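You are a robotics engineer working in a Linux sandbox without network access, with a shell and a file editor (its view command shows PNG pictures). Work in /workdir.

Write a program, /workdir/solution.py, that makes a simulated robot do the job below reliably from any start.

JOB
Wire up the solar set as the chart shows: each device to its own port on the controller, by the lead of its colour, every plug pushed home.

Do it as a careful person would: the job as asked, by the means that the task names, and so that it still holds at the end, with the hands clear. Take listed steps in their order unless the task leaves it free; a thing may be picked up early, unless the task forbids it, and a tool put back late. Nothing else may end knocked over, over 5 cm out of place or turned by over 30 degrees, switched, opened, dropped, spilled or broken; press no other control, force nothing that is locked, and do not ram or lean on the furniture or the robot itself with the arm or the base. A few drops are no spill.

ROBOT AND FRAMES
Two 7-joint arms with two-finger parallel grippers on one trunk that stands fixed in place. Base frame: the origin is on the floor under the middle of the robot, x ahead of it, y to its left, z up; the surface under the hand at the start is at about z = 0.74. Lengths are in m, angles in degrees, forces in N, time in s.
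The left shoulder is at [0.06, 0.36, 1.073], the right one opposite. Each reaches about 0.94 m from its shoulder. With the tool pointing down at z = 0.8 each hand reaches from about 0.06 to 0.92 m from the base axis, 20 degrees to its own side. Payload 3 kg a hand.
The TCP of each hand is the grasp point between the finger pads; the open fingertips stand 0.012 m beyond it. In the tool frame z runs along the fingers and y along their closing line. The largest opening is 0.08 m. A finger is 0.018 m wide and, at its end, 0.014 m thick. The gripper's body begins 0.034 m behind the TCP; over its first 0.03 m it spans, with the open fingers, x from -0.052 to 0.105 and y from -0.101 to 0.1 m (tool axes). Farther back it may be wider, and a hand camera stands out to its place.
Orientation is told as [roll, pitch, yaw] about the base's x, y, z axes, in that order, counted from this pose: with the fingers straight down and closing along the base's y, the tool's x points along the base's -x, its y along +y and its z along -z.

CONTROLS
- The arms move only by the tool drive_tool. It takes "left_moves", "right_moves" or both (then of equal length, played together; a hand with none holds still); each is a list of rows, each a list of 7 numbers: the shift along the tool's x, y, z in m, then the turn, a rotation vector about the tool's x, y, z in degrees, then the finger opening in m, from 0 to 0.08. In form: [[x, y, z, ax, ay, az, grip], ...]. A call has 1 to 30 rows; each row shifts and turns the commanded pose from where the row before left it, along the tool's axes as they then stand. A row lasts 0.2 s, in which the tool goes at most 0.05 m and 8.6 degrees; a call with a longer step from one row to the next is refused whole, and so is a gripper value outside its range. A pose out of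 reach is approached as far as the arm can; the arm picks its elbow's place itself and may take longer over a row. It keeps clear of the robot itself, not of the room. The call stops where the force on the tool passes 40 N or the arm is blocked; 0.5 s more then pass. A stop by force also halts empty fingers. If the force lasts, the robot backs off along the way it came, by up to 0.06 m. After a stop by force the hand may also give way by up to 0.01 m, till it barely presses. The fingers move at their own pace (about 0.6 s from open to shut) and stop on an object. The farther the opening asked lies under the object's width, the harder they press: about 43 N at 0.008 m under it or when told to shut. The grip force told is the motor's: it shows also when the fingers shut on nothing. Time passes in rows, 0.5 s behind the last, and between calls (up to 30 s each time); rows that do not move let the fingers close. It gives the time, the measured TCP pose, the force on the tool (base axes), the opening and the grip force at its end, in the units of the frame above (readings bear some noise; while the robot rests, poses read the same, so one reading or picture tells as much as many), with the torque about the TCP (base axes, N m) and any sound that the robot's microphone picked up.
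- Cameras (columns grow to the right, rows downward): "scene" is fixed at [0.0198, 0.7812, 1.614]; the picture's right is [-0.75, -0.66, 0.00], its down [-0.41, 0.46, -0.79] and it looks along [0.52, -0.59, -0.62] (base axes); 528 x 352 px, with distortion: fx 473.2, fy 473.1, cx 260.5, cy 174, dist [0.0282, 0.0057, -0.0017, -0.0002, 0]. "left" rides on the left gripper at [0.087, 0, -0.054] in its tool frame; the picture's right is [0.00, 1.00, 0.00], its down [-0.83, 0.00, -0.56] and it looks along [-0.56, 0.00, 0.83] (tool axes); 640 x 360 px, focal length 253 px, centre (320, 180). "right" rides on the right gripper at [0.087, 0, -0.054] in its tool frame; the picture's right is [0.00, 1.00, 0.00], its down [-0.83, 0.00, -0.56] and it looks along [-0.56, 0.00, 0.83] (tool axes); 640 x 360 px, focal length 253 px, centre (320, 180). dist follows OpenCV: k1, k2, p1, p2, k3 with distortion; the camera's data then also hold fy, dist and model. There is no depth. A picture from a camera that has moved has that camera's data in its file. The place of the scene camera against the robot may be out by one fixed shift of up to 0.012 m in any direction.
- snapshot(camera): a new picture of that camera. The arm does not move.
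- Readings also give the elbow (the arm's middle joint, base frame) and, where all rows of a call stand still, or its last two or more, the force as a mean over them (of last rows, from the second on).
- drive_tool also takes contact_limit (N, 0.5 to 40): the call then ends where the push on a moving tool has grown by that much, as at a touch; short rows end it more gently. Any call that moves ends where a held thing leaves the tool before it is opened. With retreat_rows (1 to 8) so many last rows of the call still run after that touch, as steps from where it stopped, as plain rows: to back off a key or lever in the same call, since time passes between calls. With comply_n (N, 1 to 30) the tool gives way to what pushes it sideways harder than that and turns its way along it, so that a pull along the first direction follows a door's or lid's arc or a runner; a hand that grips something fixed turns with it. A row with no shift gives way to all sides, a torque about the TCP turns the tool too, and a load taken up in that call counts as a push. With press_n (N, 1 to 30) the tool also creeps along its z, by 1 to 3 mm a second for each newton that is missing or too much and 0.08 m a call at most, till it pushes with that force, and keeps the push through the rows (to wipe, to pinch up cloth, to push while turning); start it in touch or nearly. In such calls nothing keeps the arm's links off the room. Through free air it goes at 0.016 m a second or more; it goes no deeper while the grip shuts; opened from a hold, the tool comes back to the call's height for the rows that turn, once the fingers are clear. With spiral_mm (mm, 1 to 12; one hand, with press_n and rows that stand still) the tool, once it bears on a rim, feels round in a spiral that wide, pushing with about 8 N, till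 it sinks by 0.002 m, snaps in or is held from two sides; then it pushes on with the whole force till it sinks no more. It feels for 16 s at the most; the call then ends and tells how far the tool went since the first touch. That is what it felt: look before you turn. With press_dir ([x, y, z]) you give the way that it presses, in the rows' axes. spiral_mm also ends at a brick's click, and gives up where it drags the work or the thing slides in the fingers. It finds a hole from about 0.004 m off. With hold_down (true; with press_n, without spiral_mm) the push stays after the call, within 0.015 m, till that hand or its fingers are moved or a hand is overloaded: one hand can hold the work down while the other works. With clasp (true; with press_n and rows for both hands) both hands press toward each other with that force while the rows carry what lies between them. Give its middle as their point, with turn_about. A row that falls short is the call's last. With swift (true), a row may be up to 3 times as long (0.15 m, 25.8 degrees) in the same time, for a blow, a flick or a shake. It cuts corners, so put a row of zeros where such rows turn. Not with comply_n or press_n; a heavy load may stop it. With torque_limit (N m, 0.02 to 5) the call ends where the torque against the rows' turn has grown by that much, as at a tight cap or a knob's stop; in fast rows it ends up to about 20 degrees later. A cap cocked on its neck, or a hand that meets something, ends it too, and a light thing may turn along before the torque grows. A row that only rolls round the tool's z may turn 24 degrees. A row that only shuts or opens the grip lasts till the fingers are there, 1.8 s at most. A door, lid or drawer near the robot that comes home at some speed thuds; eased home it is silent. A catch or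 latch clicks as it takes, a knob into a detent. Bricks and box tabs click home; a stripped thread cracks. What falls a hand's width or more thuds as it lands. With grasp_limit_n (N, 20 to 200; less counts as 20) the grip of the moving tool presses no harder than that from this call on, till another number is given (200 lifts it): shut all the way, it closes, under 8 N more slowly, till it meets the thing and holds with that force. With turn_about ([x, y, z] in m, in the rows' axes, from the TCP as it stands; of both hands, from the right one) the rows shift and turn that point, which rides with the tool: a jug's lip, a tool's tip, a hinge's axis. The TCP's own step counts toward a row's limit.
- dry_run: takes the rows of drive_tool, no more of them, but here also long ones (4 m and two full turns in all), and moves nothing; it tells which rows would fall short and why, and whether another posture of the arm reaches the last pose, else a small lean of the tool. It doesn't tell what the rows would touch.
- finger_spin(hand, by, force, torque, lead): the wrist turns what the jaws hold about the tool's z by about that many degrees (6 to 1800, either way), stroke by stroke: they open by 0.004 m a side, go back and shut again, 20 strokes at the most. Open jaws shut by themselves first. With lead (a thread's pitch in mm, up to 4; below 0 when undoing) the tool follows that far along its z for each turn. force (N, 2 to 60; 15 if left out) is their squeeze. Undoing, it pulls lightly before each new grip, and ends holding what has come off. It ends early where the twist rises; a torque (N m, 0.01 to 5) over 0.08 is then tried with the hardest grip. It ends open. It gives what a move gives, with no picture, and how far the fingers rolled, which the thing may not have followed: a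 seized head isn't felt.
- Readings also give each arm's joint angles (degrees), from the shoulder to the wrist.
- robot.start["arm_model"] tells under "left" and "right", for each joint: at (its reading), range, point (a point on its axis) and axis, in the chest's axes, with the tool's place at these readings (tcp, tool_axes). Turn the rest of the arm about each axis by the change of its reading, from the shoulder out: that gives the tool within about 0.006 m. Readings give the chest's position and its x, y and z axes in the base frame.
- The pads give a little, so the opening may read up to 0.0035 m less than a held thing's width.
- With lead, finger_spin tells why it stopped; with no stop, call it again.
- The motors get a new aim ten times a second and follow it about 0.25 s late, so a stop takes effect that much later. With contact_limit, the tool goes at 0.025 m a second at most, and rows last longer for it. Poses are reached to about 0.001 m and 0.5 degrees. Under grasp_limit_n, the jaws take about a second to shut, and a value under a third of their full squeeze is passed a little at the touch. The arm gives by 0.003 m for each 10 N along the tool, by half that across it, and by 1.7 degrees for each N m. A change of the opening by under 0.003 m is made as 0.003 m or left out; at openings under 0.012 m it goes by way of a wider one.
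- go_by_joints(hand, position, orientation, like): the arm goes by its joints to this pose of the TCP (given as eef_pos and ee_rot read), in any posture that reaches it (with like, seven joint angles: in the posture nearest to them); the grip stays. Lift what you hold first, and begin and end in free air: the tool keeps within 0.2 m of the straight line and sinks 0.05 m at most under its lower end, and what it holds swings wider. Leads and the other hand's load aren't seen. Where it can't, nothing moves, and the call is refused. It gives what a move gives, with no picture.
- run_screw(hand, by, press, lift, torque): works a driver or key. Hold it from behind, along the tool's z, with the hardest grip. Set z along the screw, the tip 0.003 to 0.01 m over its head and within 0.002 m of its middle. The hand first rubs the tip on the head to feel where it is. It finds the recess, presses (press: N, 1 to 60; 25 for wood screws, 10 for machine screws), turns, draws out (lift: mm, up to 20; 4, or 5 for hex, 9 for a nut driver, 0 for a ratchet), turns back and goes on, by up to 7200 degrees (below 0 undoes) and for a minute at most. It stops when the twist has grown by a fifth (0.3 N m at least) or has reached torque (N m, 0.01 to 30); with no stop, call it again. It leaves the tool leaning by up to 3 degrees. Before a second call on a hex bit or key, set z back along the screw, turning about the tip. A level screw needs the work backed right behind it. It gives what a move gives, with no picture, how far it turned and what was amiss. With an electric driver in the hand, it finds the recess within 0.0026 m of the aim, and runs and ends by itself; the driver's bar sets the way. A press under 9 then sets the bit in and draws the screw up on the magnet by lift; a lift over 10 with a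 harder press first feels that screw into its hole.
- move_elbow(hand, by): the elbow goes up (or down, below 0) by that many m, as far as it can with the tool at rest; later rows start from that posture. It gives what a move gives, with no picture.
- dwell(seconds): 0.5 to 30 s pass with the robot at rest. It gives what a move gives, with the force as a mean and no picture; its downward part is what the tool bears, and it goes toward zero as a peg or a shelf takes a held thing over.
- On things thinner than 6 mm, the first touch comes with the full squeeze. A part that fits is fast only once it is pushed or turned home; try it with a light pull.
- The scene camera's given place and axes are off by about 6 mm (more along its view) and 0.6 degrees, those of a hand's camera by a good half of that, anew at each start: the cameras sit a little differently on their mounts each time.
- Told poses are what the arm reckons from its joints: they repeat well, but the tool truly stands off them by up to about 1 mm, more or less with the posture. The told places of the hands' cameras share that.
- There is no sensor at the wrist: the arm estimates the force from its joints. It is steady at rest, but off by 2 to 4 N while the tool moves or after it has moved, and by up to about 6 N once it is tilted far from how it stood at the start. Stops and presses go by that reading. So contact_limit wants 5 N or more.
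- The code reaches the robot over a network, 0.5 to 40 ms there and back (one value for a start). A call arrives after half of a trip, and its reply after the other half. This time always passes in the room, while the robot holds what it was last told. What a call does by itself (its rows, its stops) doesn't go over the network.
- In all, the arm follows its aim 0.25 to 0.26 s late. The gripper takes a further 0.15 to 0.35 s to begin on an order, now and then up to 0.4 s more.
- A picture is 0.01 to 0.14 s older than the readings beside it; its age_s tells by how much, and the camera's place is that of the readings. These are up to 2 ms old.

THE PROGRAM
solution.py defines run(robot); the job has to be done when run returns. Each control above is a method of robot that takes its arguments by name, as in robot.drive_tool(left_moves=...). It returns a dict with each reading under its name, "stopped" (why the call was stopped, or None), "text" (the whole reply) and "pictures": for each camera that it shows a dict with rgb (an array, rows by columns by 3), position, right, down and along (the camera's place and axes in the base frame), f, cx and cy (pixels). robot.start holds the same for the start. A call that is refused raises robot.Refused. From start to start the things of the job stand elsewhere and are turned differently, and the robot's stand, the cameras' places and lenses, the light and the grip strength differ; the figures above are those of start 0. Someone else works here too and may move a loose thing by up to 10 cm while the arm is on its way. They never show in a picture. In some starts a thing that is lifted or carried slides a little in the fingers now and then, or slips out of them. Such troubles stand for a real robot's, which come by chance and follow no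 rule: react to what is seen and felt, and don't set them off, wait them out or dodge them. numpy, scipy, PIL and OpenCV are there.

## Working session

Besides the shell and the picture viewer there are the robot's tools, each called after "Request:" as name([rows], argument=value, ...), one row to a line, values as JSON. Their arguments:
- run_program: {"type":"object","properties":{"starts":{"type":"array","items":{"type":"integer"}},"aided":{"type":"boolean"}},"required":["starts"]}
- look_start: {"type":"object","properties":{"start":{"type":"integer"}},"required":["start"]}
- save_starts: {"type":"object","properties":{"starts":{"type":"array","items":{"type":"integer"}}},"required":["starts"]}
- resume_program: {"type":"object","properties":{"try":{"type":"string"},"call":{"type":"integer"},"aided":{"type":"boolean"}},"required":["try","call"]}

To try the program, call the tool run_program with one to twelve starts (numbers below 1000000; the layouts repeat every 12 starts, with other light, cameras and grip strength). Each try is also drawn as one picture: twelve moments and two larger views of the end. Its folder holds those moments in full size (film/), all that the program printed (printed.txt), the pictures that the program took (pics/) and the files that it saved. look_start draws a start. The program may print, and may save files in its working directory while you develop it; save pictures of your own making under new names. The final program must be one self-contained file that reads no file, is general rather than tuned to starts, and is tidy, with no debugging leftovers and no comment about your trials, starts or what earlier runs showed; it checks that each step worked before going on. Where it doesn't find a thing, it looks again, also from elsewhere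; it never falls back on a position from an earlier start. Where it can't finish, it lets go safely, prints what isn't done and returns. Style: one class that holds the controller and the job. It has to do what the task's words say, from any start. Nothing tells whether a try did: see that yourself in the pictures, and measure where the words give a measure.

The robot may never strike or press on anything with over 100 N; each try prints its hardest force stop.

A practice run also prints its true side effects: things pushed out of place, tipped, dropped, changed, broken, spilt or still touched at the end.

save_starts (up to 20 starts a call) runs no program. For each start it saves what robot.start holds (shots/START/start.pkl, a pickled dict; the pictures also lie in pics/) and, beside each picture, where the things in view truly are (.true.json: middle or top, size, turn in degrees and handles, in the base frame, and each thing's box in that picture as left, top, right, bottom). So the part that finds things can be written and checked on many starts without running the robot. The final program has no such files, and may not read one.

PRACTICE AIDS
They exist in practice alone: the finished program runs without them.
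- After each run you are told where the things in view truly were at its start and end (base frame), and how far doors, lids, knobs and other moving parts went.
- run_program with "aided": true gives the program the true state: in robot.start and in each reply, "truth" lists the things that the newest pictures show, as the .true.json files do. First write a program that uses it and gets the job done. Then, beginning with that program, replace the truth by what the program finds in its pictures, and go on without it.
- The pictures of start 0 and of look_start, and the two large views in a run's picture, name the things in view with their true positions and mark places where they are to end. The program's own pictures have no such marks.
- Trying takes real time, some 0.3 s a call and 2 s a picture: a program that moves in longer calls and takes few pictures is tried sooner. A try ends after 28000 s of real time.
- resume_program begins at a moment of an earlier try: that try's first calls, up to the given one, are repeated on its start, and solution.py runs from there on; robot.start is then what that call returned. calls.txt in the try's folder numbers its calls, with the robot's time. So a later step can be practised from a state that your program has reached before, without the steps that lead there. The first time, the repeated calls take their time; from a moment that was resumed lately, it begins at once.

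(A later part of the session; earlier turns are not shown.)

Request:
run_program(starts=[60,61,62,63,64,65,66,67,68,69,70,71], aided=false)

```text
start 60: the program ran to its end; ended at 2010 s after 842 calls; force stops 1, the hardest at 40 N; side effects: none; picture: runs/030_start60/film.png
truly, at the start (base frame, m): red lead middle [0.611, 0.204, 0.743]; red plug middle [0.546, 0.066, 0.747], turned 66.0 degrees; red plug middle [0.59, 0.066, 0.747], turned 57.0 degrees; yellow lead middle [0.609, -0.307, 0.743]; yellow plug middle [0.566, -0.17, 0.747], turned 115.0 degrees; yellow plug middle [0.607, -0.155, 0.747], turned 100.0 degrees; blue lead middle [0.758, 0.263, 0.743]; blue plug middle [0.709, 0.131, 0.747], turned 53.0 degrees; blue plug middle [0.749, 0.111, 0.747], turned 70.0 degrees; white lead middle [0.736, -0.378, 0.743]; white plug middle [0.645, -0.259, 0.747], turned 116.0 degrees; white plug middle [0.684, -0.238, 0.747], turned 122.0 degrees; green lead middle [0.567, 0.284, 0.743]; green plug middle [0.553, 0.136, 0.747], turned 98.0 degrees; green plug middle [0.597, 0.138, 0.747], turned 120.0 degrees; lingonberry tartlet middle [0.675, 0.48, 0.752], turned -43.0 degrees
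truly, at the end (base frame, m): red lead middle [0.774, 0.096, 0.802]; red plug middle [0.675, 0.058, 0.793], turned 167.0 degrees; red plug middle [0.82, 0.15, 0.826], turned -180.0 degrees; yellow lead middle [0.773, 0.157, 0.836]; yellow plug middle [0.675, 0.014, 0.792], turned 1.0 degrees; yellow plug middle [0.82, 0.32, 0.788], turned 160.0 degrees; blue lead middle [0.725, -0.196, 0.807]; blue plug middle [0.675, -0.03, 0.792], turned 178.0 degrees; blue plug middle [0.82, -0.38, 0.782], turned 111.0 degrees; white lead middle [0.799, -0.072, 0.789]; white plug middle [0.675, -0.074, 0.793], turned -10.0 degrees; white plug middle [0.82, -0.031, 0.785], turned -30.0 degrees; green lead middle [0.796, -0.103, 0.839]; green plug middle [0.819, -0.211, 0.799], turned -144.0 degrees; green plug middle [0.675, -0.118, 0.793], turned -154.0 degrees; bilberry tartlet middle [0.595, 0.55, 0.752], turned -90.0 degrees
truly, parts that move: pie box inner wall turns from 90 (shut) to 0 (open) degrees: -0 at the start, -0 to -0 on the way, -0 at the end
All five leads are plugged in.

start 61: the program ran to its end; ended at 1961 s after 823 calls; force stops 0; side effects: none; picture: runs/030_start61/film.png
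truly, at the start (base frame, m): red lead middle [0.681, 0.286, 0.743]; red plug middle [0.623, 0.147, 0.747], turned 91.0 degrees; red plug middle [0.665, 0.136, 0.747], turned 76.0 degrees; yellow lead middle [0.584, -0.29, 0.744]; yellow plug middle [0.541, -0.148, 0.747], turned 99.0 degrees; yellow plug middle [0.585, -0.142, 0.747], turned 114.0 degrees; blue lead middle [0.748, 0.261, 0.743]; blue plug middle [0.717, 0.114, 0.747], turned 73.0 degrees; blue plug middle [0.761, 0.111, 0.747], turned 62.0 degrees; white lead middle [0.574, -0.392, 0.743]; white plug middle [0.556, -0.243, 0.747], turned 86.0 degrees; white plug middle [0.6, -0.244, 0.747], turned 93.0 degrees; green lead middle [0.559, 0.198, 0.743]; green plug middle [0.524, 0.052, 0.747], turned 83.0 degrees; green plug middle [0.568, 0.048, 0.747], turned 88.0 degrees; lingonberry tartlet middle [0.675, 0.43, 0.752], turned -43.0 degrees
truly, at the end (base frame, m): red lead middle [0.781, 0.1, 0.829]; red plug middle [0.675, 0.008, 0.792], turned 172.0 degrees; red plug middle [0.82, 0.1, 0.826], turned -114.0 degrees; yellow lead middle [0.722, 0.08, 0.831]; yellow plug middle [0.675, -0.036, 0.792], turned -1.0 degrees; yellow plug middle [0.82, 0.27, 0.788], turned 139.0 degrees; blue lead middle [0.765, -0.256, 0.8]; blue plug middle [0.675, -0.08, 0.792], turned -176.0 degrees; blue plug middle [0.82, -0.43, 0.782], turned 137.0 degrees; white lead middle [0.788, -0.13, 0.789]; white plug middle [0.675, -0.124, 0.792], turned 0.0 degrees; white plug middle [0.82, -0.08, 0.784], turned 65.0 degrees; green lead middle [0.795, -0.185, 0.79]; green plug middle [0.675, -0.168, 0.792], turned -174.0 degrees; green plug middle [0.82, -0.26, 0.798], turned -109.0 degrees; bilberry tartlet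 middle [0.595, 0.5, 0.752], turned -90.0 degrees
truly, parts that move: pie box inner wall turns from 90 (shut) to 0 (open) degrees: -0 at the start, -0 to -0 on the way, -0 at the end
All five leads are plugged in.

start 62: the program ran to its end; ended at 1859 s after 742 calls; force stops 0; side effects: none; picture: runs/030_start62/film.png
truly, at the start (base frame, m): red lead middle [0.578, 0.065, 0.743]; red plug middle [0.486, -0.054, 0.747], turned -174.0 degrees; red plug middle [0.525, -0.075, 0.747], turned 62.0 degrees; yellow lead middle [0.545, -0.421, 0.743]; yellow plug middle [0.466, -0.294, 0.747], turned 114.0 degrees; yellow plug middle [0.506, -0.277, 0.747], turned 101.0 degrees; blue lead middle [0.648, 0.183, 0.744]; blue plug middle [0.637, 0.035, 0.747], turned -86.0 degrees; blue plug middle [0.681, 0.036, 0.747], turned 99.0 degrees; white lead middle [0.683, -0.488, 0.743]; white plug middle [0.598, -0.365, 0.747], turned 114.0 degrees; white plug middle [0.637, -0.345, 0.747], turned 119.0 degrees; green lead middle [0.564, 0.185, 0.743]; green plug middle [0.516, 0.045, 0.747], turned -114.0 degrees; green plug middle [0.562, 0.034, 0.747], turned -96.0 degrees; lingonberry tartlet middle [0.625, 0.38, 0.752], turned -43.0 degrees
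truly, at the end (base frame, m): red lead middle [0.755, -0.04, 0.86]; red plug middle [0.625, -0.042, 0.792], turned -90.0 degrees; red plug middle [0.77, 0.05, 0.826], turned -109.0 degrees; yellow lead middle [0.67, 0.04, 0.804]; yellow plug middle [0.625, -0.086, 0.792], turned -1.0 degrees; yellow plug middle [0.77, 0.22, 0.788], turned 139.0 degrees; blue lead middle [0.685, -0.327, 0.815]; blue plug middle [0.625, -0.131, 0.793], turned 172.0 degrees; blue plug middle [0.77, -0.48, 0.782], turned 139.0 degrees; white lead middle [0.751, -0.171, 0.789]; white plug middle [0.625, -0.174, 0.793], turned -21.0 degrees; white plug middle [0.77, -0.13, 0.784], turned -29.0 degrees; green lead middle [0.744, -0.235, 0.815]; green plug middle [0.625, -0.218, 0.792], turned -178.0 degrees; green plug middle [0.77, -0.31, 0.799], turned 35.0 degrees
All five leads are plugged in.

start 63: the program ran to its end; ended at 1555 s after 613 calls; force stops 0; side effects: none; picture: runs/030_start63/film.png
truly, at the start (base frame, m): red lead middle [0.688, 0.279, 0.743]; red plug middle [0.623, 0.141, 0.747], turned 72.0 degrees; red plug middle [0.666, 0.135, 0.747], turned -107.0 degrees; yellow lead middle [0.547, -0.308, 0.743]; yellow plug middle [0.515, -0.162, 0.747], turned 95.0 degrees; yellow plug middle [0.559, -0.159, 0.747], turned 81.0 degrees; blue lead middle [0.738, 0.31, 0.744]; blue plug middle [0.71, 0.162, 0.747], turned -18.0 degrees; blue plug middle [0.753, 0.162, 0.747], turned 11.0 degrees; white lead middle [0.632, -0.344, 0.743]; white plug middle [0.653, -0.195, 0.747], turned 71.0 degrees; white plug middle [0.695, -0.208, 0.747], turned 77.0 degrees; green lead middle [0.539, 0.266, 0.743]; green plug middle [0.528, 0.117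, 0.747], turned 92.0 degrees; green plug middle [0.572, 0.12, 0.747], turned 97.0 degrees; lingonberry tartlet middle [0.675, 0.48, 0.752], turned -43.0 degrees
truly, at the end (base frame, m): red lead middle [0.779, 0.154, 0.836]; red plug middle [0.82, 0.15, 0.826], turned 110.0 degrees; red plug middle [0.675, 0.058, 0.792], turned 130.0 degrees; yellow lead middle [0.721, 0.139, 0.803]; yellow plug middle [0.675, 0.014, 0.792], turned -6.0 degrees; yellow plug middle [0.82, 0.32, 0.788], turned 159.0 degrees; blue lead middle [0.753, -0.203, 0.809]; blue plug middle [0.675, -0.03, 0.792], turned 177.0 degrees; blue plug middle [0.82, -0.38, 0.782], turned 160.0 degrees; white lead middle [0.803, -0.074, 0.792]; white plug middle [0.82, -0.03, 0.784], turned 151.0 degrees; white plug middle [0.675, -0.074, 0.792], turned -10.0 degrees; green lead middle [0.77, -0.185, 0.794]; green plug middle [0.675, -0.118, 0.792], turned -174.0 degrees; green plug middle [0.819, -0.211, 0.799], turned 29.0 degrees; bilberry tartlet middle [0.595, 0.55, 0.752], turned -90.0 degrees
All five leads are plugged in.

start 64: the program ran to its end; ended at 1545 s after 631 calls; force stops 0; side effects: none; picture: runs/030_start64/film.png
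truly, at the start (base frame, m): red lead middle [0.538, 0.17, 0.743]; red plug middle [0.467, 0.046, 0.747], turned 72.0 degrees; red plug middle [0.507, 0.064, 0.747], turned -134.0 degrees; yellow lead middle [0.558, -0.223, 0.743]; yellow plug middle [0.493, -0.088, 0.747], turned 108.0 degrees; yellow plug middle [0.535, -0.075, 0.747], turned 95.0 degrees; blue lead middle [0.663, 0.296, 0.743]; blue plug middle [0.636, 0.149, 0.747], turned 75.0 degrees; blue plug middle [0.68, 0.147, 0.747], turned 64.0 degrees; white lead middle [0.684, -0.369, 0.743]; white plug middle [0.647, -0.229, 0.747], turned 115.0 degrees; white plug middle [0.689, -0.216, 0.747], turned 101.0 degrees; green lead middle [0.457, 0.295, 0.743]; green plug middle [0.459, 0.145, 0.747], turned 101.0 degrees; green plug middle [0.503, 0.153, 0.747], turned 138.0 degrees; lingonberry tartlet middle [0.625, 0.48, 0.752], turned -43.0 degrees
truly, at the end (base frame, m): red lead middle [0.714, 0.096, 0.8]; red plug middle [0.625, 0.058, 0.792], turned 171.0 degrees; red plug middle [0.771, 0.149, 0.827], turned -68.0 degrees; yellow lead middle [0.672, 0.137, 0.806]; yellow plug middle [0.625, 0.014, 0.792], turned -1.0 degrees; yellow plug middle [0.77, 0.32, 0.788], turned 160.0 degrees; blue lead middle [0.687, -0.225, 0.81]; blue plug middle [0.625, -0.03, 0.792], turned 171.0 degrees; blue plug middle [0.769, -0.38, 0.783], turned 49.0 degrees; white lead middle [0.705, -0.145, 0.797]; white plug middle [0.625, -0.074, 0.793], turned -26.0 degrees; white plug middle [0.77, -0.031, 0.785], turned -55.0 degrees; green lead middle [0.746, -0.109, 0.829]; green plug middle [0.625, -0.118, 0.792], turned -173.0 degrees; green plug middle [0.769, -0.211, 0.799], turned -140.0 degrees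; bilberry tartlet middle [0.545, 0.55, 0.752], turned -90.0 degrees
All five leads are plugged in.

start 65: the program ran to its end; ended at 1288 s after 512 calls; force stops 0; side effects: none; picture: runs/030_start65/film.png
truly, at the start (base frame, m): red lead middle [0.604, 0.085, 0.743]; red plug middle [0.524, -0.043, 0.747], turned 82.0 degrees; red plug middle [0.568, -0.04, 0.747], turned 109.0 degrees; yellow lead middle [0.532, -0.38, 0.743]; yellow plug middle [0.533, -0.23, 0.747], turned 82.0 degrees; yellow plug middle [0.576, -0.237, 0.747], turned 68.0 degrees; blue lead middle [0.69, 0.249, 0.743]; blue plug middle [0.64, 0.107, 0.747], turned 86.0 degrees; blue plug middle [0.683, 0.099, 0.747], turned 55.0 degrees; white lead middle [0.696, -0.446, 0.743]; white plug middle [0.706, -0.297, 0.747], turned 76.0 degrees; white plug middle [0.749, -0.306, 0.747], turned 81.0 degrees; green lead middle [0.58, 0.242, 0.743]; green plug middle [0.527, 0.103, 0.747], turned 75.0 degrees; green plug middle [0.569, 0.093, 0.747], turned 87.0 degrees; lingonberry tartlet middle [0.675, 0.38, 0.752], turned -43.0 degrees
truly, at the end (base frame, m): red lead middle [0.773, 0.026, 0.813]; red plug middle [0.675, -0.042, 0.793], turned -179.0 degrees; red plug middle [0.82, 0.05, 0.826], turned -69.0 degrees; yellow lead middle [0.72, 0.04, 0.804]; yellow plug middle [0.675, -0.086, 0.792], turned -2.0 degrees; yellow plug middle [0.82, 0.22, 0.788], turned 140.0 degrees; blue lead middle [0.771, -0.302, 0.818]; blue plug middle [0.675, -0.13, 0.792], turned -179.0 degrees; blue plug middle [0.82, -0.48, 0.782], turned -135.0 degrees; white lead middle [0.785, -0.244, 0.82]; white plug middle [0.675, -0.174, 0.793], turned -20.0 degrees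; white plug middle [0.82, -0.13, 0.784], turned -62.0 degrees; green lead middle [0.795, -0.234, 0.81]; green plug middle [0.675, -0.218, 0.792], turned -180.0 degrees; green plug middle [0.819, -0.31, 0.799], turned -111.0 degrees; bilberry tartlet middle [0.595, 0.45, 0.752], turned -90.0 degrees
All five leads are plugged in.

start 66: the program ran to its end; ended at 1628 s after 643 calls; force stops 0; side effects: none; picture: runs/030_start66/film.png
truly, at the start (base frame, m): red lead middle [0.428, 0.055, 0.737]; red plug middle [0.496, -0.078, 0.747], turned -107.0 degrees; red plug middle [0.532, -0.052, 0.747], turned -148.0 degrees; yellow lead middle [0.552, -0.359, 0.743]; yellow plug middle [0.472, -0.24, 0.747], turned 133.0 degrees; yellow plug middle [0.507, -0.213, 0.747], turned 118.0 degrees; blue lead middle [0.679, 0.234, 0.743]; blue plug middle [0.642, 0.089, 0.747], turned 71.0 degrees; blue plug middle [0.686, 0.084, 0.747], turned 60.0 degrees; white lead middle [0.632, -0.501, 0.743]; white plug middle [0.606, -0.353, 0.747], turned 91.0 degrees; white plug middle [0.65, -0.352, 0.747], turned 92.0 degrees; green lead middle [0.453, 0.18, 0.742]; green plug middle [0.506, 0.04, 0.747], turned -166.0 degrees; green plug middle [0.544, 0.062, 0.747], turned -164.0 degrees; lingonberry tartlet middle [0.625, 0.38, 0.752], turned -43.0 degrees
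truly, at the end (base frame, m): red lead middle [0.725, 0.011, 0.814]; red plug middle [0.625, -0.042, 0.792], turned 171.0 degrees; red plug middle [0.77, 0.05, 0.826], turned 160.0 degrees; yellow lead middle [0.673, 0.038, 0.815]; yellow plug middle [0.625, -0.086, 0.792], turned 4.0 degrees; yellow plug middle [0.771, 0.219, 0.789], turned 138.0 degrees; blue lead middle [0.667, -0.338, 0.823]; blue plug middle [0.625, -0.131, 0.793], turned 133.0 degrees; blue plug middle [0.769, -0.481, 0.783], turned -21.0 degrees; white lead middle [0.764, -0.184, 0.806]; white plug middle [0.77, -0.13, 0.785], turned 60.0 degrees; white plug middle [0.625, -0.174, 0.792], turned -39.0 degrees; green lead middle [0.725, -0.19, 0.809]; green plug middle [0.625, -0.218, 0.792], turned -110.0 degrees; green plug middle [0.77, -0.31, 0.798], turned -55.0 degrees; bilberry tartlet middle [0.545, 0.45, 0.752], turned -90.0 degrees
All five leads are plugged in.

start 67: the program ran to its end; ended at 1549 s after 630 calls; force stops 0; side effects: none; picture: runs/030_start67/film.png
truly, at the start (base frame, m): red lead middle [0.646, 0.223, 0.743]; red plug middle [0.628, 0.075, 0.747], turned 16.0 degrees; red plug middle [0.671, 0.076, 0.747], turned 90.0 degrees; yellow lead middle [0.56, -0.427, 0.743]; yellow plug middle [0.568, -0.277, 0.747], turned 79.0 degrees; yellow plug middle [0.611, -0.286, 0.747], turned 43.0 degrees; blue lead middle [0.718, 0.299, 0.743]; blue plug middle [0.681, 0.151, 0.747], turned 89.0 degrees; blue plug middle [0.725, 0.154, 0.747], turned 100.0 degrees; white lead middle [0.63, -0.27, 0.743]; white plug middle [0.532, -0.153, 0.747], turned 123.0 degrees; white plug middle [0.575, -0.143, 0.747], turned 84.0 degrees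; green lead middle [0.597, 0.233, 0.744]; green plug middle [0.521, 0.112, 0.747], turned -44.0 degrees; green plug middle [0.556, 0.083, 0.747], turned 24.0 degrees; lingonberry tartlet middle [0.675, 0.43, 0.752], turned -43.0 degrees
truly, at the end (base frame, m): red lead middle [0.781, 0.102, 0.837]; red plug middle [0.82, 0.1, 0.826], turned 110.0 degrees; red plug middle [0.675, 0.008, 0.792], turned 121.0 degrees; yellow lead middle [0.719, 0.091, 0.805]; yellow plug middle [0.675, -0.036, 0.792], turned -2.0 degrees; yellow plug middle [0.82, 0.271, 0.789], turned 140.0 degrees; blue lead middle [0.786, -0.239, 0.848]; blue plug middle [0.82, -0.43, 0.782], turned -159.0 degrees; blue plug middle [0.675, -0.08, 0.792], turned 171.0 degrees; white lead middle [0.785, -0.102, 0.791]; white plug middle [0.675, -0.124, 0.792], turned 55.0 degrees; white plug middle [0.82, -0.08, 0.784], turned 61.0 degrees; green lead middle [0.795, -0.17, 0.808]; green plug middle [0.675, -0.168, 0.792], turned -175.0 degrees; green plug middle [0.82, -0.26, 0.798], turned -80.0 degrees; bilberry tartlet middle [0.595, 0.5, 0.752], turned -90.0 degrees
All five leads are plugged in.

start 68: the program ran to its end; ended at 1763 s after 732 calls; force stops 0; side effects: none; picture: runs/030_start68/film.png
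truly, at the start (base frame, m): red lead middle [0.554, 0.069, 0.743]; red plug middle [0.51, -0.074, 0.747], turned 101.0 degrees; red plug middle [0.554, -0.08, 0.747], turned 100.0 degrees; yellow lead middle [0.61, -0.396, 0.743]; yellow plug middle [0.537, -0.265, 0.747], turned 111.0 degrees; yellow plug middle [0.578, -0.249, 0.747], turned 98.0 degrees; blue lead middle [0.67, 0.193, 0.744]; blue plug middle [0.683, 0.05, 0.747], turned 1.0 degrees; blue plug middle [0.732, 0.051, 0.747], turned 107.0 degrees; white lead middle [0.719, -0.519, 0.743]; white plug middle [0.665, -0.379, 0.747], turned 100.0 degrees; white plug middle [0.708, -0.369, 0.747], turned 106.0 degrees; green lead middle [0.603, 0.155, 0.744]; green plug middle [0.559, 0.01, 0.747], turned 103.0 degrees; green plug middle [0.657, 0.011, 0.747], turned 43.0 degrees; lingonberry tartlet middle [0.675, 0.33, 0.752], turned -43.0 degrees
truly, at the end (base frame, m): red lead middle [0.737, -0.085, 0.815]; red plug middle [0.82, 0.0, 0.827], turned 94.0 degrees; red plug middle [0.675, -0.092, 0.793], turned 170.0 degrees; yellow lead middle [0.729, -0.015, 0.82]; yellow plug middle [0.675, -0.136, 0.792], turned -2.0 degrees; yellow plug middle [0.82, 0.17, 0.788], turned 158.0 degrees; blue lead middle [0.803, -0.317, 0.803]; blue plug middle [0.675, -0.18, 0.792], turned 150.0 degrees; blue plug middle [0.82, -0.53, 0.782], turned -100.0 degrees; white lead middle [0.74, -0.264, 0.78]; white plug middle [0.675, -0.224, 0.792], turned -45.0 degrees; white plug middle [0.82, -0.18, 0.784], turned 64.0 degrees; green lead middle [0.744, -0.258, 0.827]; green plug middle [0.675, -0.268, 0.792], turned -134.0 degrees; green plug middle [0.82, -0.36, 0.798], turned 20.0 degrees; pie box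 left front ear middle [0.548, 0.566, 0.741], turned to -0.0 degrees (shut 90.0, open 0.0)
truly, parts that move: pie box left front ear turns from 90 (shut) to 0 (open) degrees: -0 at the start, -0 to -0 on the way, -0 at the end; pie box inner wall turns from 90 (shut) to 0 (open) degrees: -0 at the start, -0 to -0 on the way, -0 at the end
All five leads are plugged in.

start 69: the program ran to its end; ended at 1812 s after 723 calls; force stops 0; side effects: none; picture: runs/030_start69/film.png
truly, at the start (base frame, m): red lead middle [0.601, 0.247, 0.743]; red plug middle [0.559, 0.103, 0.747], turned 98.0 degrees; red plug middle [0.602, 0.097, 0.747], turned 82.0 degrees; yellow lead middle [0.613, -0.42, 0.743]; yellow plug middle [0.522, -0.301, 0.747], turned 120.0 degrees; yellow plug middle [0.56, -0.28, 0.747], turned 106.0 degrees; blue lead middle [0.709, 0.251, 0.743]; blue plug middle [0.655, 0.118, 0.747], turned 63.0 degrees; blue plug middle [0.695, 0.099, 0.747], turned 69.0 degrees; white lead middle [0.703, -0.442, 0.743]; white plug middle [0.651, -0.301, 0.747], turned 100.0 degrees; white plug middle [0.694, -0.292, 0.747], turned 105.0 degrees; green lead middle [0.471, 0.124, 0.743]; green plug middle [0.47, -0.026, 0.747], turned 96.0 degrees; green plug middle [0.513, -0.019, 0.747], turned 101.0 degrees; lingonberry tartlet middle [0.625, 0.43, 0.752], turned -43.0 degrees
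truly, at the end (base frame, m): red lead middle [0.736, 0.11, 0.832]; red plug middle [0.626, 0.008, 0.792], turned 106.0 degrees; red plug middle [0.77, 0.1, 0.826], turned -69.0 degrees; yellow lead middle [0.67, 0.089, 0.806]; yellow plug middle [0.625, -0.036, 0.792], turned -2.0 degrees; yellow plug middle [0.77, 0.27, 0.788], turned 137.0 degrees; blue lead middle [0.695, -0.264, 0.806]; blue plug middle [0.625, -0.08, 0.792], turned -178.0 degrees; blue plug middle [0.77, -0.43, 0.782], turned 140.0 degrees; white lead middle [0.754, -0.114, 0.804]; white plug middle [0.625, -0.124, 0.792], turned 59.0 degrees; white plug middle [0.769, -0.081, 0.785], turned -30.0 degrees; green lead middle [0.672, -0.184, 0.803]; green plug middle [0.625, -0.168, 0.792], turned -168.0 degrees; green plug middle [0.77, -0.26, 0.798], turned -61.0 degrees; bilberry tartlet middle [0.545, 0.5, 0.752], turned -90.0 degrees
truly, parts that move: pie box inner wall turns from 90 (shut) to 0 (open) degrees: -0 at the start, -0 to -0 on the way, -0 at the end; pie box right front ear turns from 90 (shut) to 0 (open) degrees: -0 at the start, -0 to -0 on the way, -0 at the end; pie box front wall turns from 90 (shut) to 0 (open) degrees: -0 at the start, -0 to -0 on the way, -0 at the end
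All five leads are plugged in.

start 70: the program ran to its end; ended at 2239 s after 925 calls; force stops 0; side effects: none; picture: runs/030_start70/film.png
truly, at the start (base frame, m): red lead middle [0.607, 0.189, 0.744]; red plug middle [0.636, 0.051, 0.748], turned -69.0 degrees; red plug middle [0.676, 0.048, 0.747], turned 112.0 degrees; yellow lead middle [0.546, -0.481, 0.743]; yellow plug middle [0.569, -0.333, 0.747], turned 73.0 degrees; yellow plug middle [0.611, -0.346, 0.747], turned 41.0 degrees; blue lead middle [0.731, 0.188, 0.743]; blue plug middle [0.712, 0.039, 0.747], turned 78.0 degrees; blue plug middle [0.755, 0.04, 0.747], turned 66.0 degrees; white lead middle [0.638, -0.349, 0.743]; white plug middle [0.551, -0.224, 0.747], turned 120.0 degrees; white plug middle [0.594, -0.217, 0.747], turned 83.0 degrees; green lead middle [0.624, 0.155, 0.744]; green plug middle [0.541, 0.021, 0.747], turned -5.0 degrees; green plug middle [0.59, 0.018, 0.747], turned -9.0 degrees; lingonberry tartlet middle [0.675, 0.38, 0.752], turned -43.0 degrees
truly, at the end (base frame, m): red lead middle [0.767, 0.048, 0.807]; red plug middle [0.675, -0.042, 0.792], turned -179.0 degrees; red plug middle [0.82, 0.05, 0.826], turned -110.0 degrees; yellow lead middle [0.726, 0.035, 0.819]; yellow plug middle [0.82, 0.22, 0.788], turned -21.0 degrees; yellow plug middle [0.675, -0.086, 0.792], turned 0.0 degrees; blue lead middle [0.718, -0.318, 0.811]; blue plug middle [0.675, -0.131, 0.792], turned -178.0 degrees; blue plug middle [0.82, -0.48, 0.782], turned 21.0 degrees; white lead middle [0.793, -0.165, 0.788]; white plug middle [0.675, -0.174, 0.792], turned -21.0 degrees; white plug middle [0.82, -0.131, 0.785], turned 61.0 degrees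; green lead middle [0.788, -0.232, 0.794]; green plug middle [0.676, -0.218, 0.793], turned -105.0 degrees; green plug middle [0.819, -0.311, 0.799], turned 37.0 degrees; bilberry tartlet middle [0.595, 0.45, 0.752], turned -90.0 degrees
All five leads are plugged in.

start 71: the program ran to its end; ended at 1711 s after 699 calls; force stops 0; side effects: none; picture: runs/030_start71/film.png
truly, at the start (base frame, m): red lead middle [0.581, 0.282, 0.743]; red plug middle [0.626, 0.139, 0.747], turned 132.0 degrees; red plug middle [0.666, 0.158, 0.747], turned 116.0 degrees; yellow lead middle [0.469, -0.266, 0.735]; yellow plug middle [0.533, -0.132, 0.747], turned -64.0 degrees; yellow plug middle [0.57, -0.156, 0.747], turned -40.0 degrees; blue lead middle [0.733, 0.279, 0.743]; blue plug middle [0.71, 0.131, 0.747], turned 77.0 degrees; blue plug middle [0.754, 0.131, 0.747], turned 65.0 degrees; white lead middle [0.647, -0.364, 0.743]; white plug middle [0.647, -0.214, 0.747], turned 79.0 degrees; white plug middle [0.691, -0.221, 0.747], turned 84.0 degrees; green lead middle [0.48, 0.19, 0.74]; green plug middle [0.514, 0.044, 0.747], turned -135.0 degrees; green plug middle [0.555, 0.061, 0.747], turned -162.0 degrees; lingonberry tartlet middle [0.675, 0.48, 0.752], turned -43.0 degrees
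truly, at the end (base frame, m): red lead middle [0.769, 0.142, 0.808]; red plug middle [0.675, 0.058, 0.792], turned 130.0 degrees; red plug middle [0.82, 0.15, 0.826], turned -110.0 degrees; yellow lead middle [0.721, 0.14, 0.803]; yellow plug middle [0.675, 0.014, 0.792], turned -11.0 degrees; yellow plug middle [0.82, 0.32, 0.788], turned 160.0 degrees; blue lead middle [0.748, -0.209, 0.806]; blue plug middle [0.675, -0.03, 0.792], turned -177.0 degrees; blue plug middle [0.82, -0.38, 0.782], turned 159.0 degrees; white lead middle [0.804, -0.073, 0.792]; white plug middle [0.82, -0.03, 0.784], turned 150.0 degrees; white plug middle [0.675, -0.074, 0.792], turned -10.0 degrees; green lead middle [0.782, -0.085, 0.829]; green plug middle [0.82, -0.21, 0.798], turned -148.0 degrees; green plug middle [0.675, -0.118, 0.792], turned -130.0 degrees; bilberry tartlet middle [0.595, 0.55, 0.752], turned -90.0 degrees
All five leads are plugged in.
```

View /workdir/runs/030_start70/film.png

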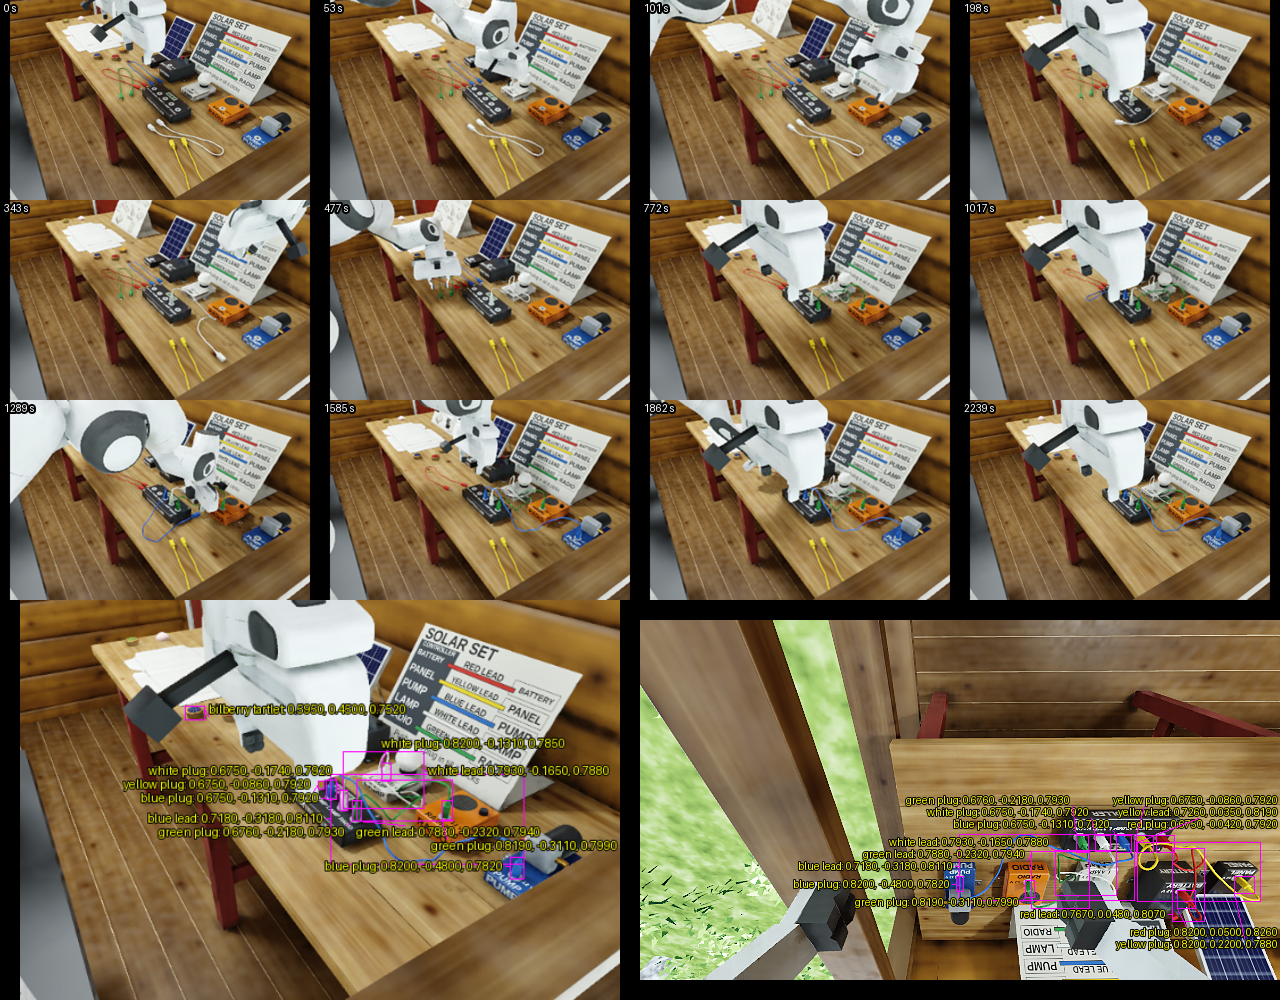

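```bash
cd /workdir && cmp solution.py runs/030_start70/solution.py && echo "same file" ; ls runs/030_start70 runs/030_start70/film; sed -n '70,84p' runs/030_start70/calls.txt | cut -c1-230; for s in $(seq 60 71); do f=runs/030_start$s/calls.txt; echo "$s thud:$(grep -c -i thud $f) pop:$(grep -c -i pop $f) snap:$(grep -c -i 'snap\b' $f) spiral:$(grep -c spiral $f) left:$(grep -c -i -E 'slip|left the|leaves' $f)"; done
```

```text
same file
runs/030_start70:
calls.txt
film
film.png
pics
printed.txt
solution.py

runs/030_start70/film:
00_0s.png
01_53s.png
02_101s.png
03_198s.png
04_343s.png
05_477s.png
06_772s.png
07_1017s.png
08_1289s.png
09_1585s.png
10_1862s.png
11_2239s.png
70 110.1 s snapshot
71 111.8 s drive_tool
72 115.0 s drive_tool
73 116.7 s drive_tool
74 119.5 s drive_tool
75 120.5 s dwell
76 120.5 s snapshot
77 133.2 s drive_tool
78 134.4 s drive_tool
79 135.4 s dwell
80 137.9 s drive_tool
81 144.1 s drive_tool
82 145.0 s drive_tool
83 146.0 s dwell
84 147.9 s drive_tool
60 thud:0 pop:0 snap:0 spiral:0 left:0
61 thud:0 pop:0 snap:0 spiral:0 left:0
62 thud:0 pop:0 snap:0 spiral:0 left:0
63 thud:0 pop:0 snap:0 spiral:0 left:0
64 thud:0 pop:0 snap:0 spiral:0 left:0
65 thud:0 pop:0 snap:0 spiral:0 left:0
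66 thud:0 pop:0 snap:0 spiral:0 left:0
67 thud:0 pop:0 snap:0 spiral:0 left:0
68 thud:0 pop:0 snap:0 spiral:0 left:0
69 thud:0 pop:0 snap:0 spiral:0 left:0
70 thud:0 pop:0 snap:0 spiral:0 left:0
71 thud:0 pop:0 snap:0 spiral:0 left:0
```

```bash
cd /workdir && ls runs | sed 's/_start/ /' | awk '{a[$1]=a[$1]" "$2} END {for (k in a) print k":"a[k]}' | sort | tail -18; for d in runs/01[4-9]_* runs/02[0-2]_*; do echo "$(basename $d): $(grep -E 'Not done|All five|Error' $d/printed.txt | tr '\n' ' ' | cut -c1-150)"; done | tail -30; for s in $(seq 36 47); do echo -n "$s thud:$(grep -c thud runs/023_start$s/log.txt) pop:$(grep -c pop runs/023_start$s/log.txt); "; done
```

```text
013: 5
014: 6
015: 4
016: 3
017: 6
018: 24 25 26 27 28 29 30 31 32 33 34 35
019: 32
020: 26
021: 34
022: 34
023: 36 37 38 39 40 41 42 43 44 45 46 47
024: 37
025: 37
026: 47
027: 37
028: 46
029: 48 49 50 51 52 53 54 55 56 57 58 59
030: 60 61 62 63 64 65 66 67 68 69 70 71
014_start6: 
015_start4: 
016_start3: 
017_start6: 
018_start24: All five leads are plugged in. 
018_start25: All five leads are plugged in. 
018_start26: Not done: red lead at the battery 
018_start27: All five leads are plugged in. 
018_start28: All five leads are plugged in. 
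018_start29: All five leads are plugged in. 
018_start30: All five leads are plugged in. 
018_start31: All five leads are plugged in. 
018_start32: Not done: red lead at the battery 
018_start33: All five leads are plugged in. 
018_start34: All five leads are plugged in. 
018_start35: All five leads are plugged in. 
019_start32: 
020_start26: 
021_start34: 
022_start34: 
36 thud:0 pop:0; 37 thud:1 pop:1; 38 thud:0 pop:0; 39 thud:0 pop:0; 40 thud:0 pop:0; 41 thud:0 pop:0; 42 thud:0 pop:0; 43 thud:0 pop:0; 44 thud:0 pop:0; 45 thud:0 pop:0; 46 thud:1 pop:1; 47 thud:0 pop:0; 
```

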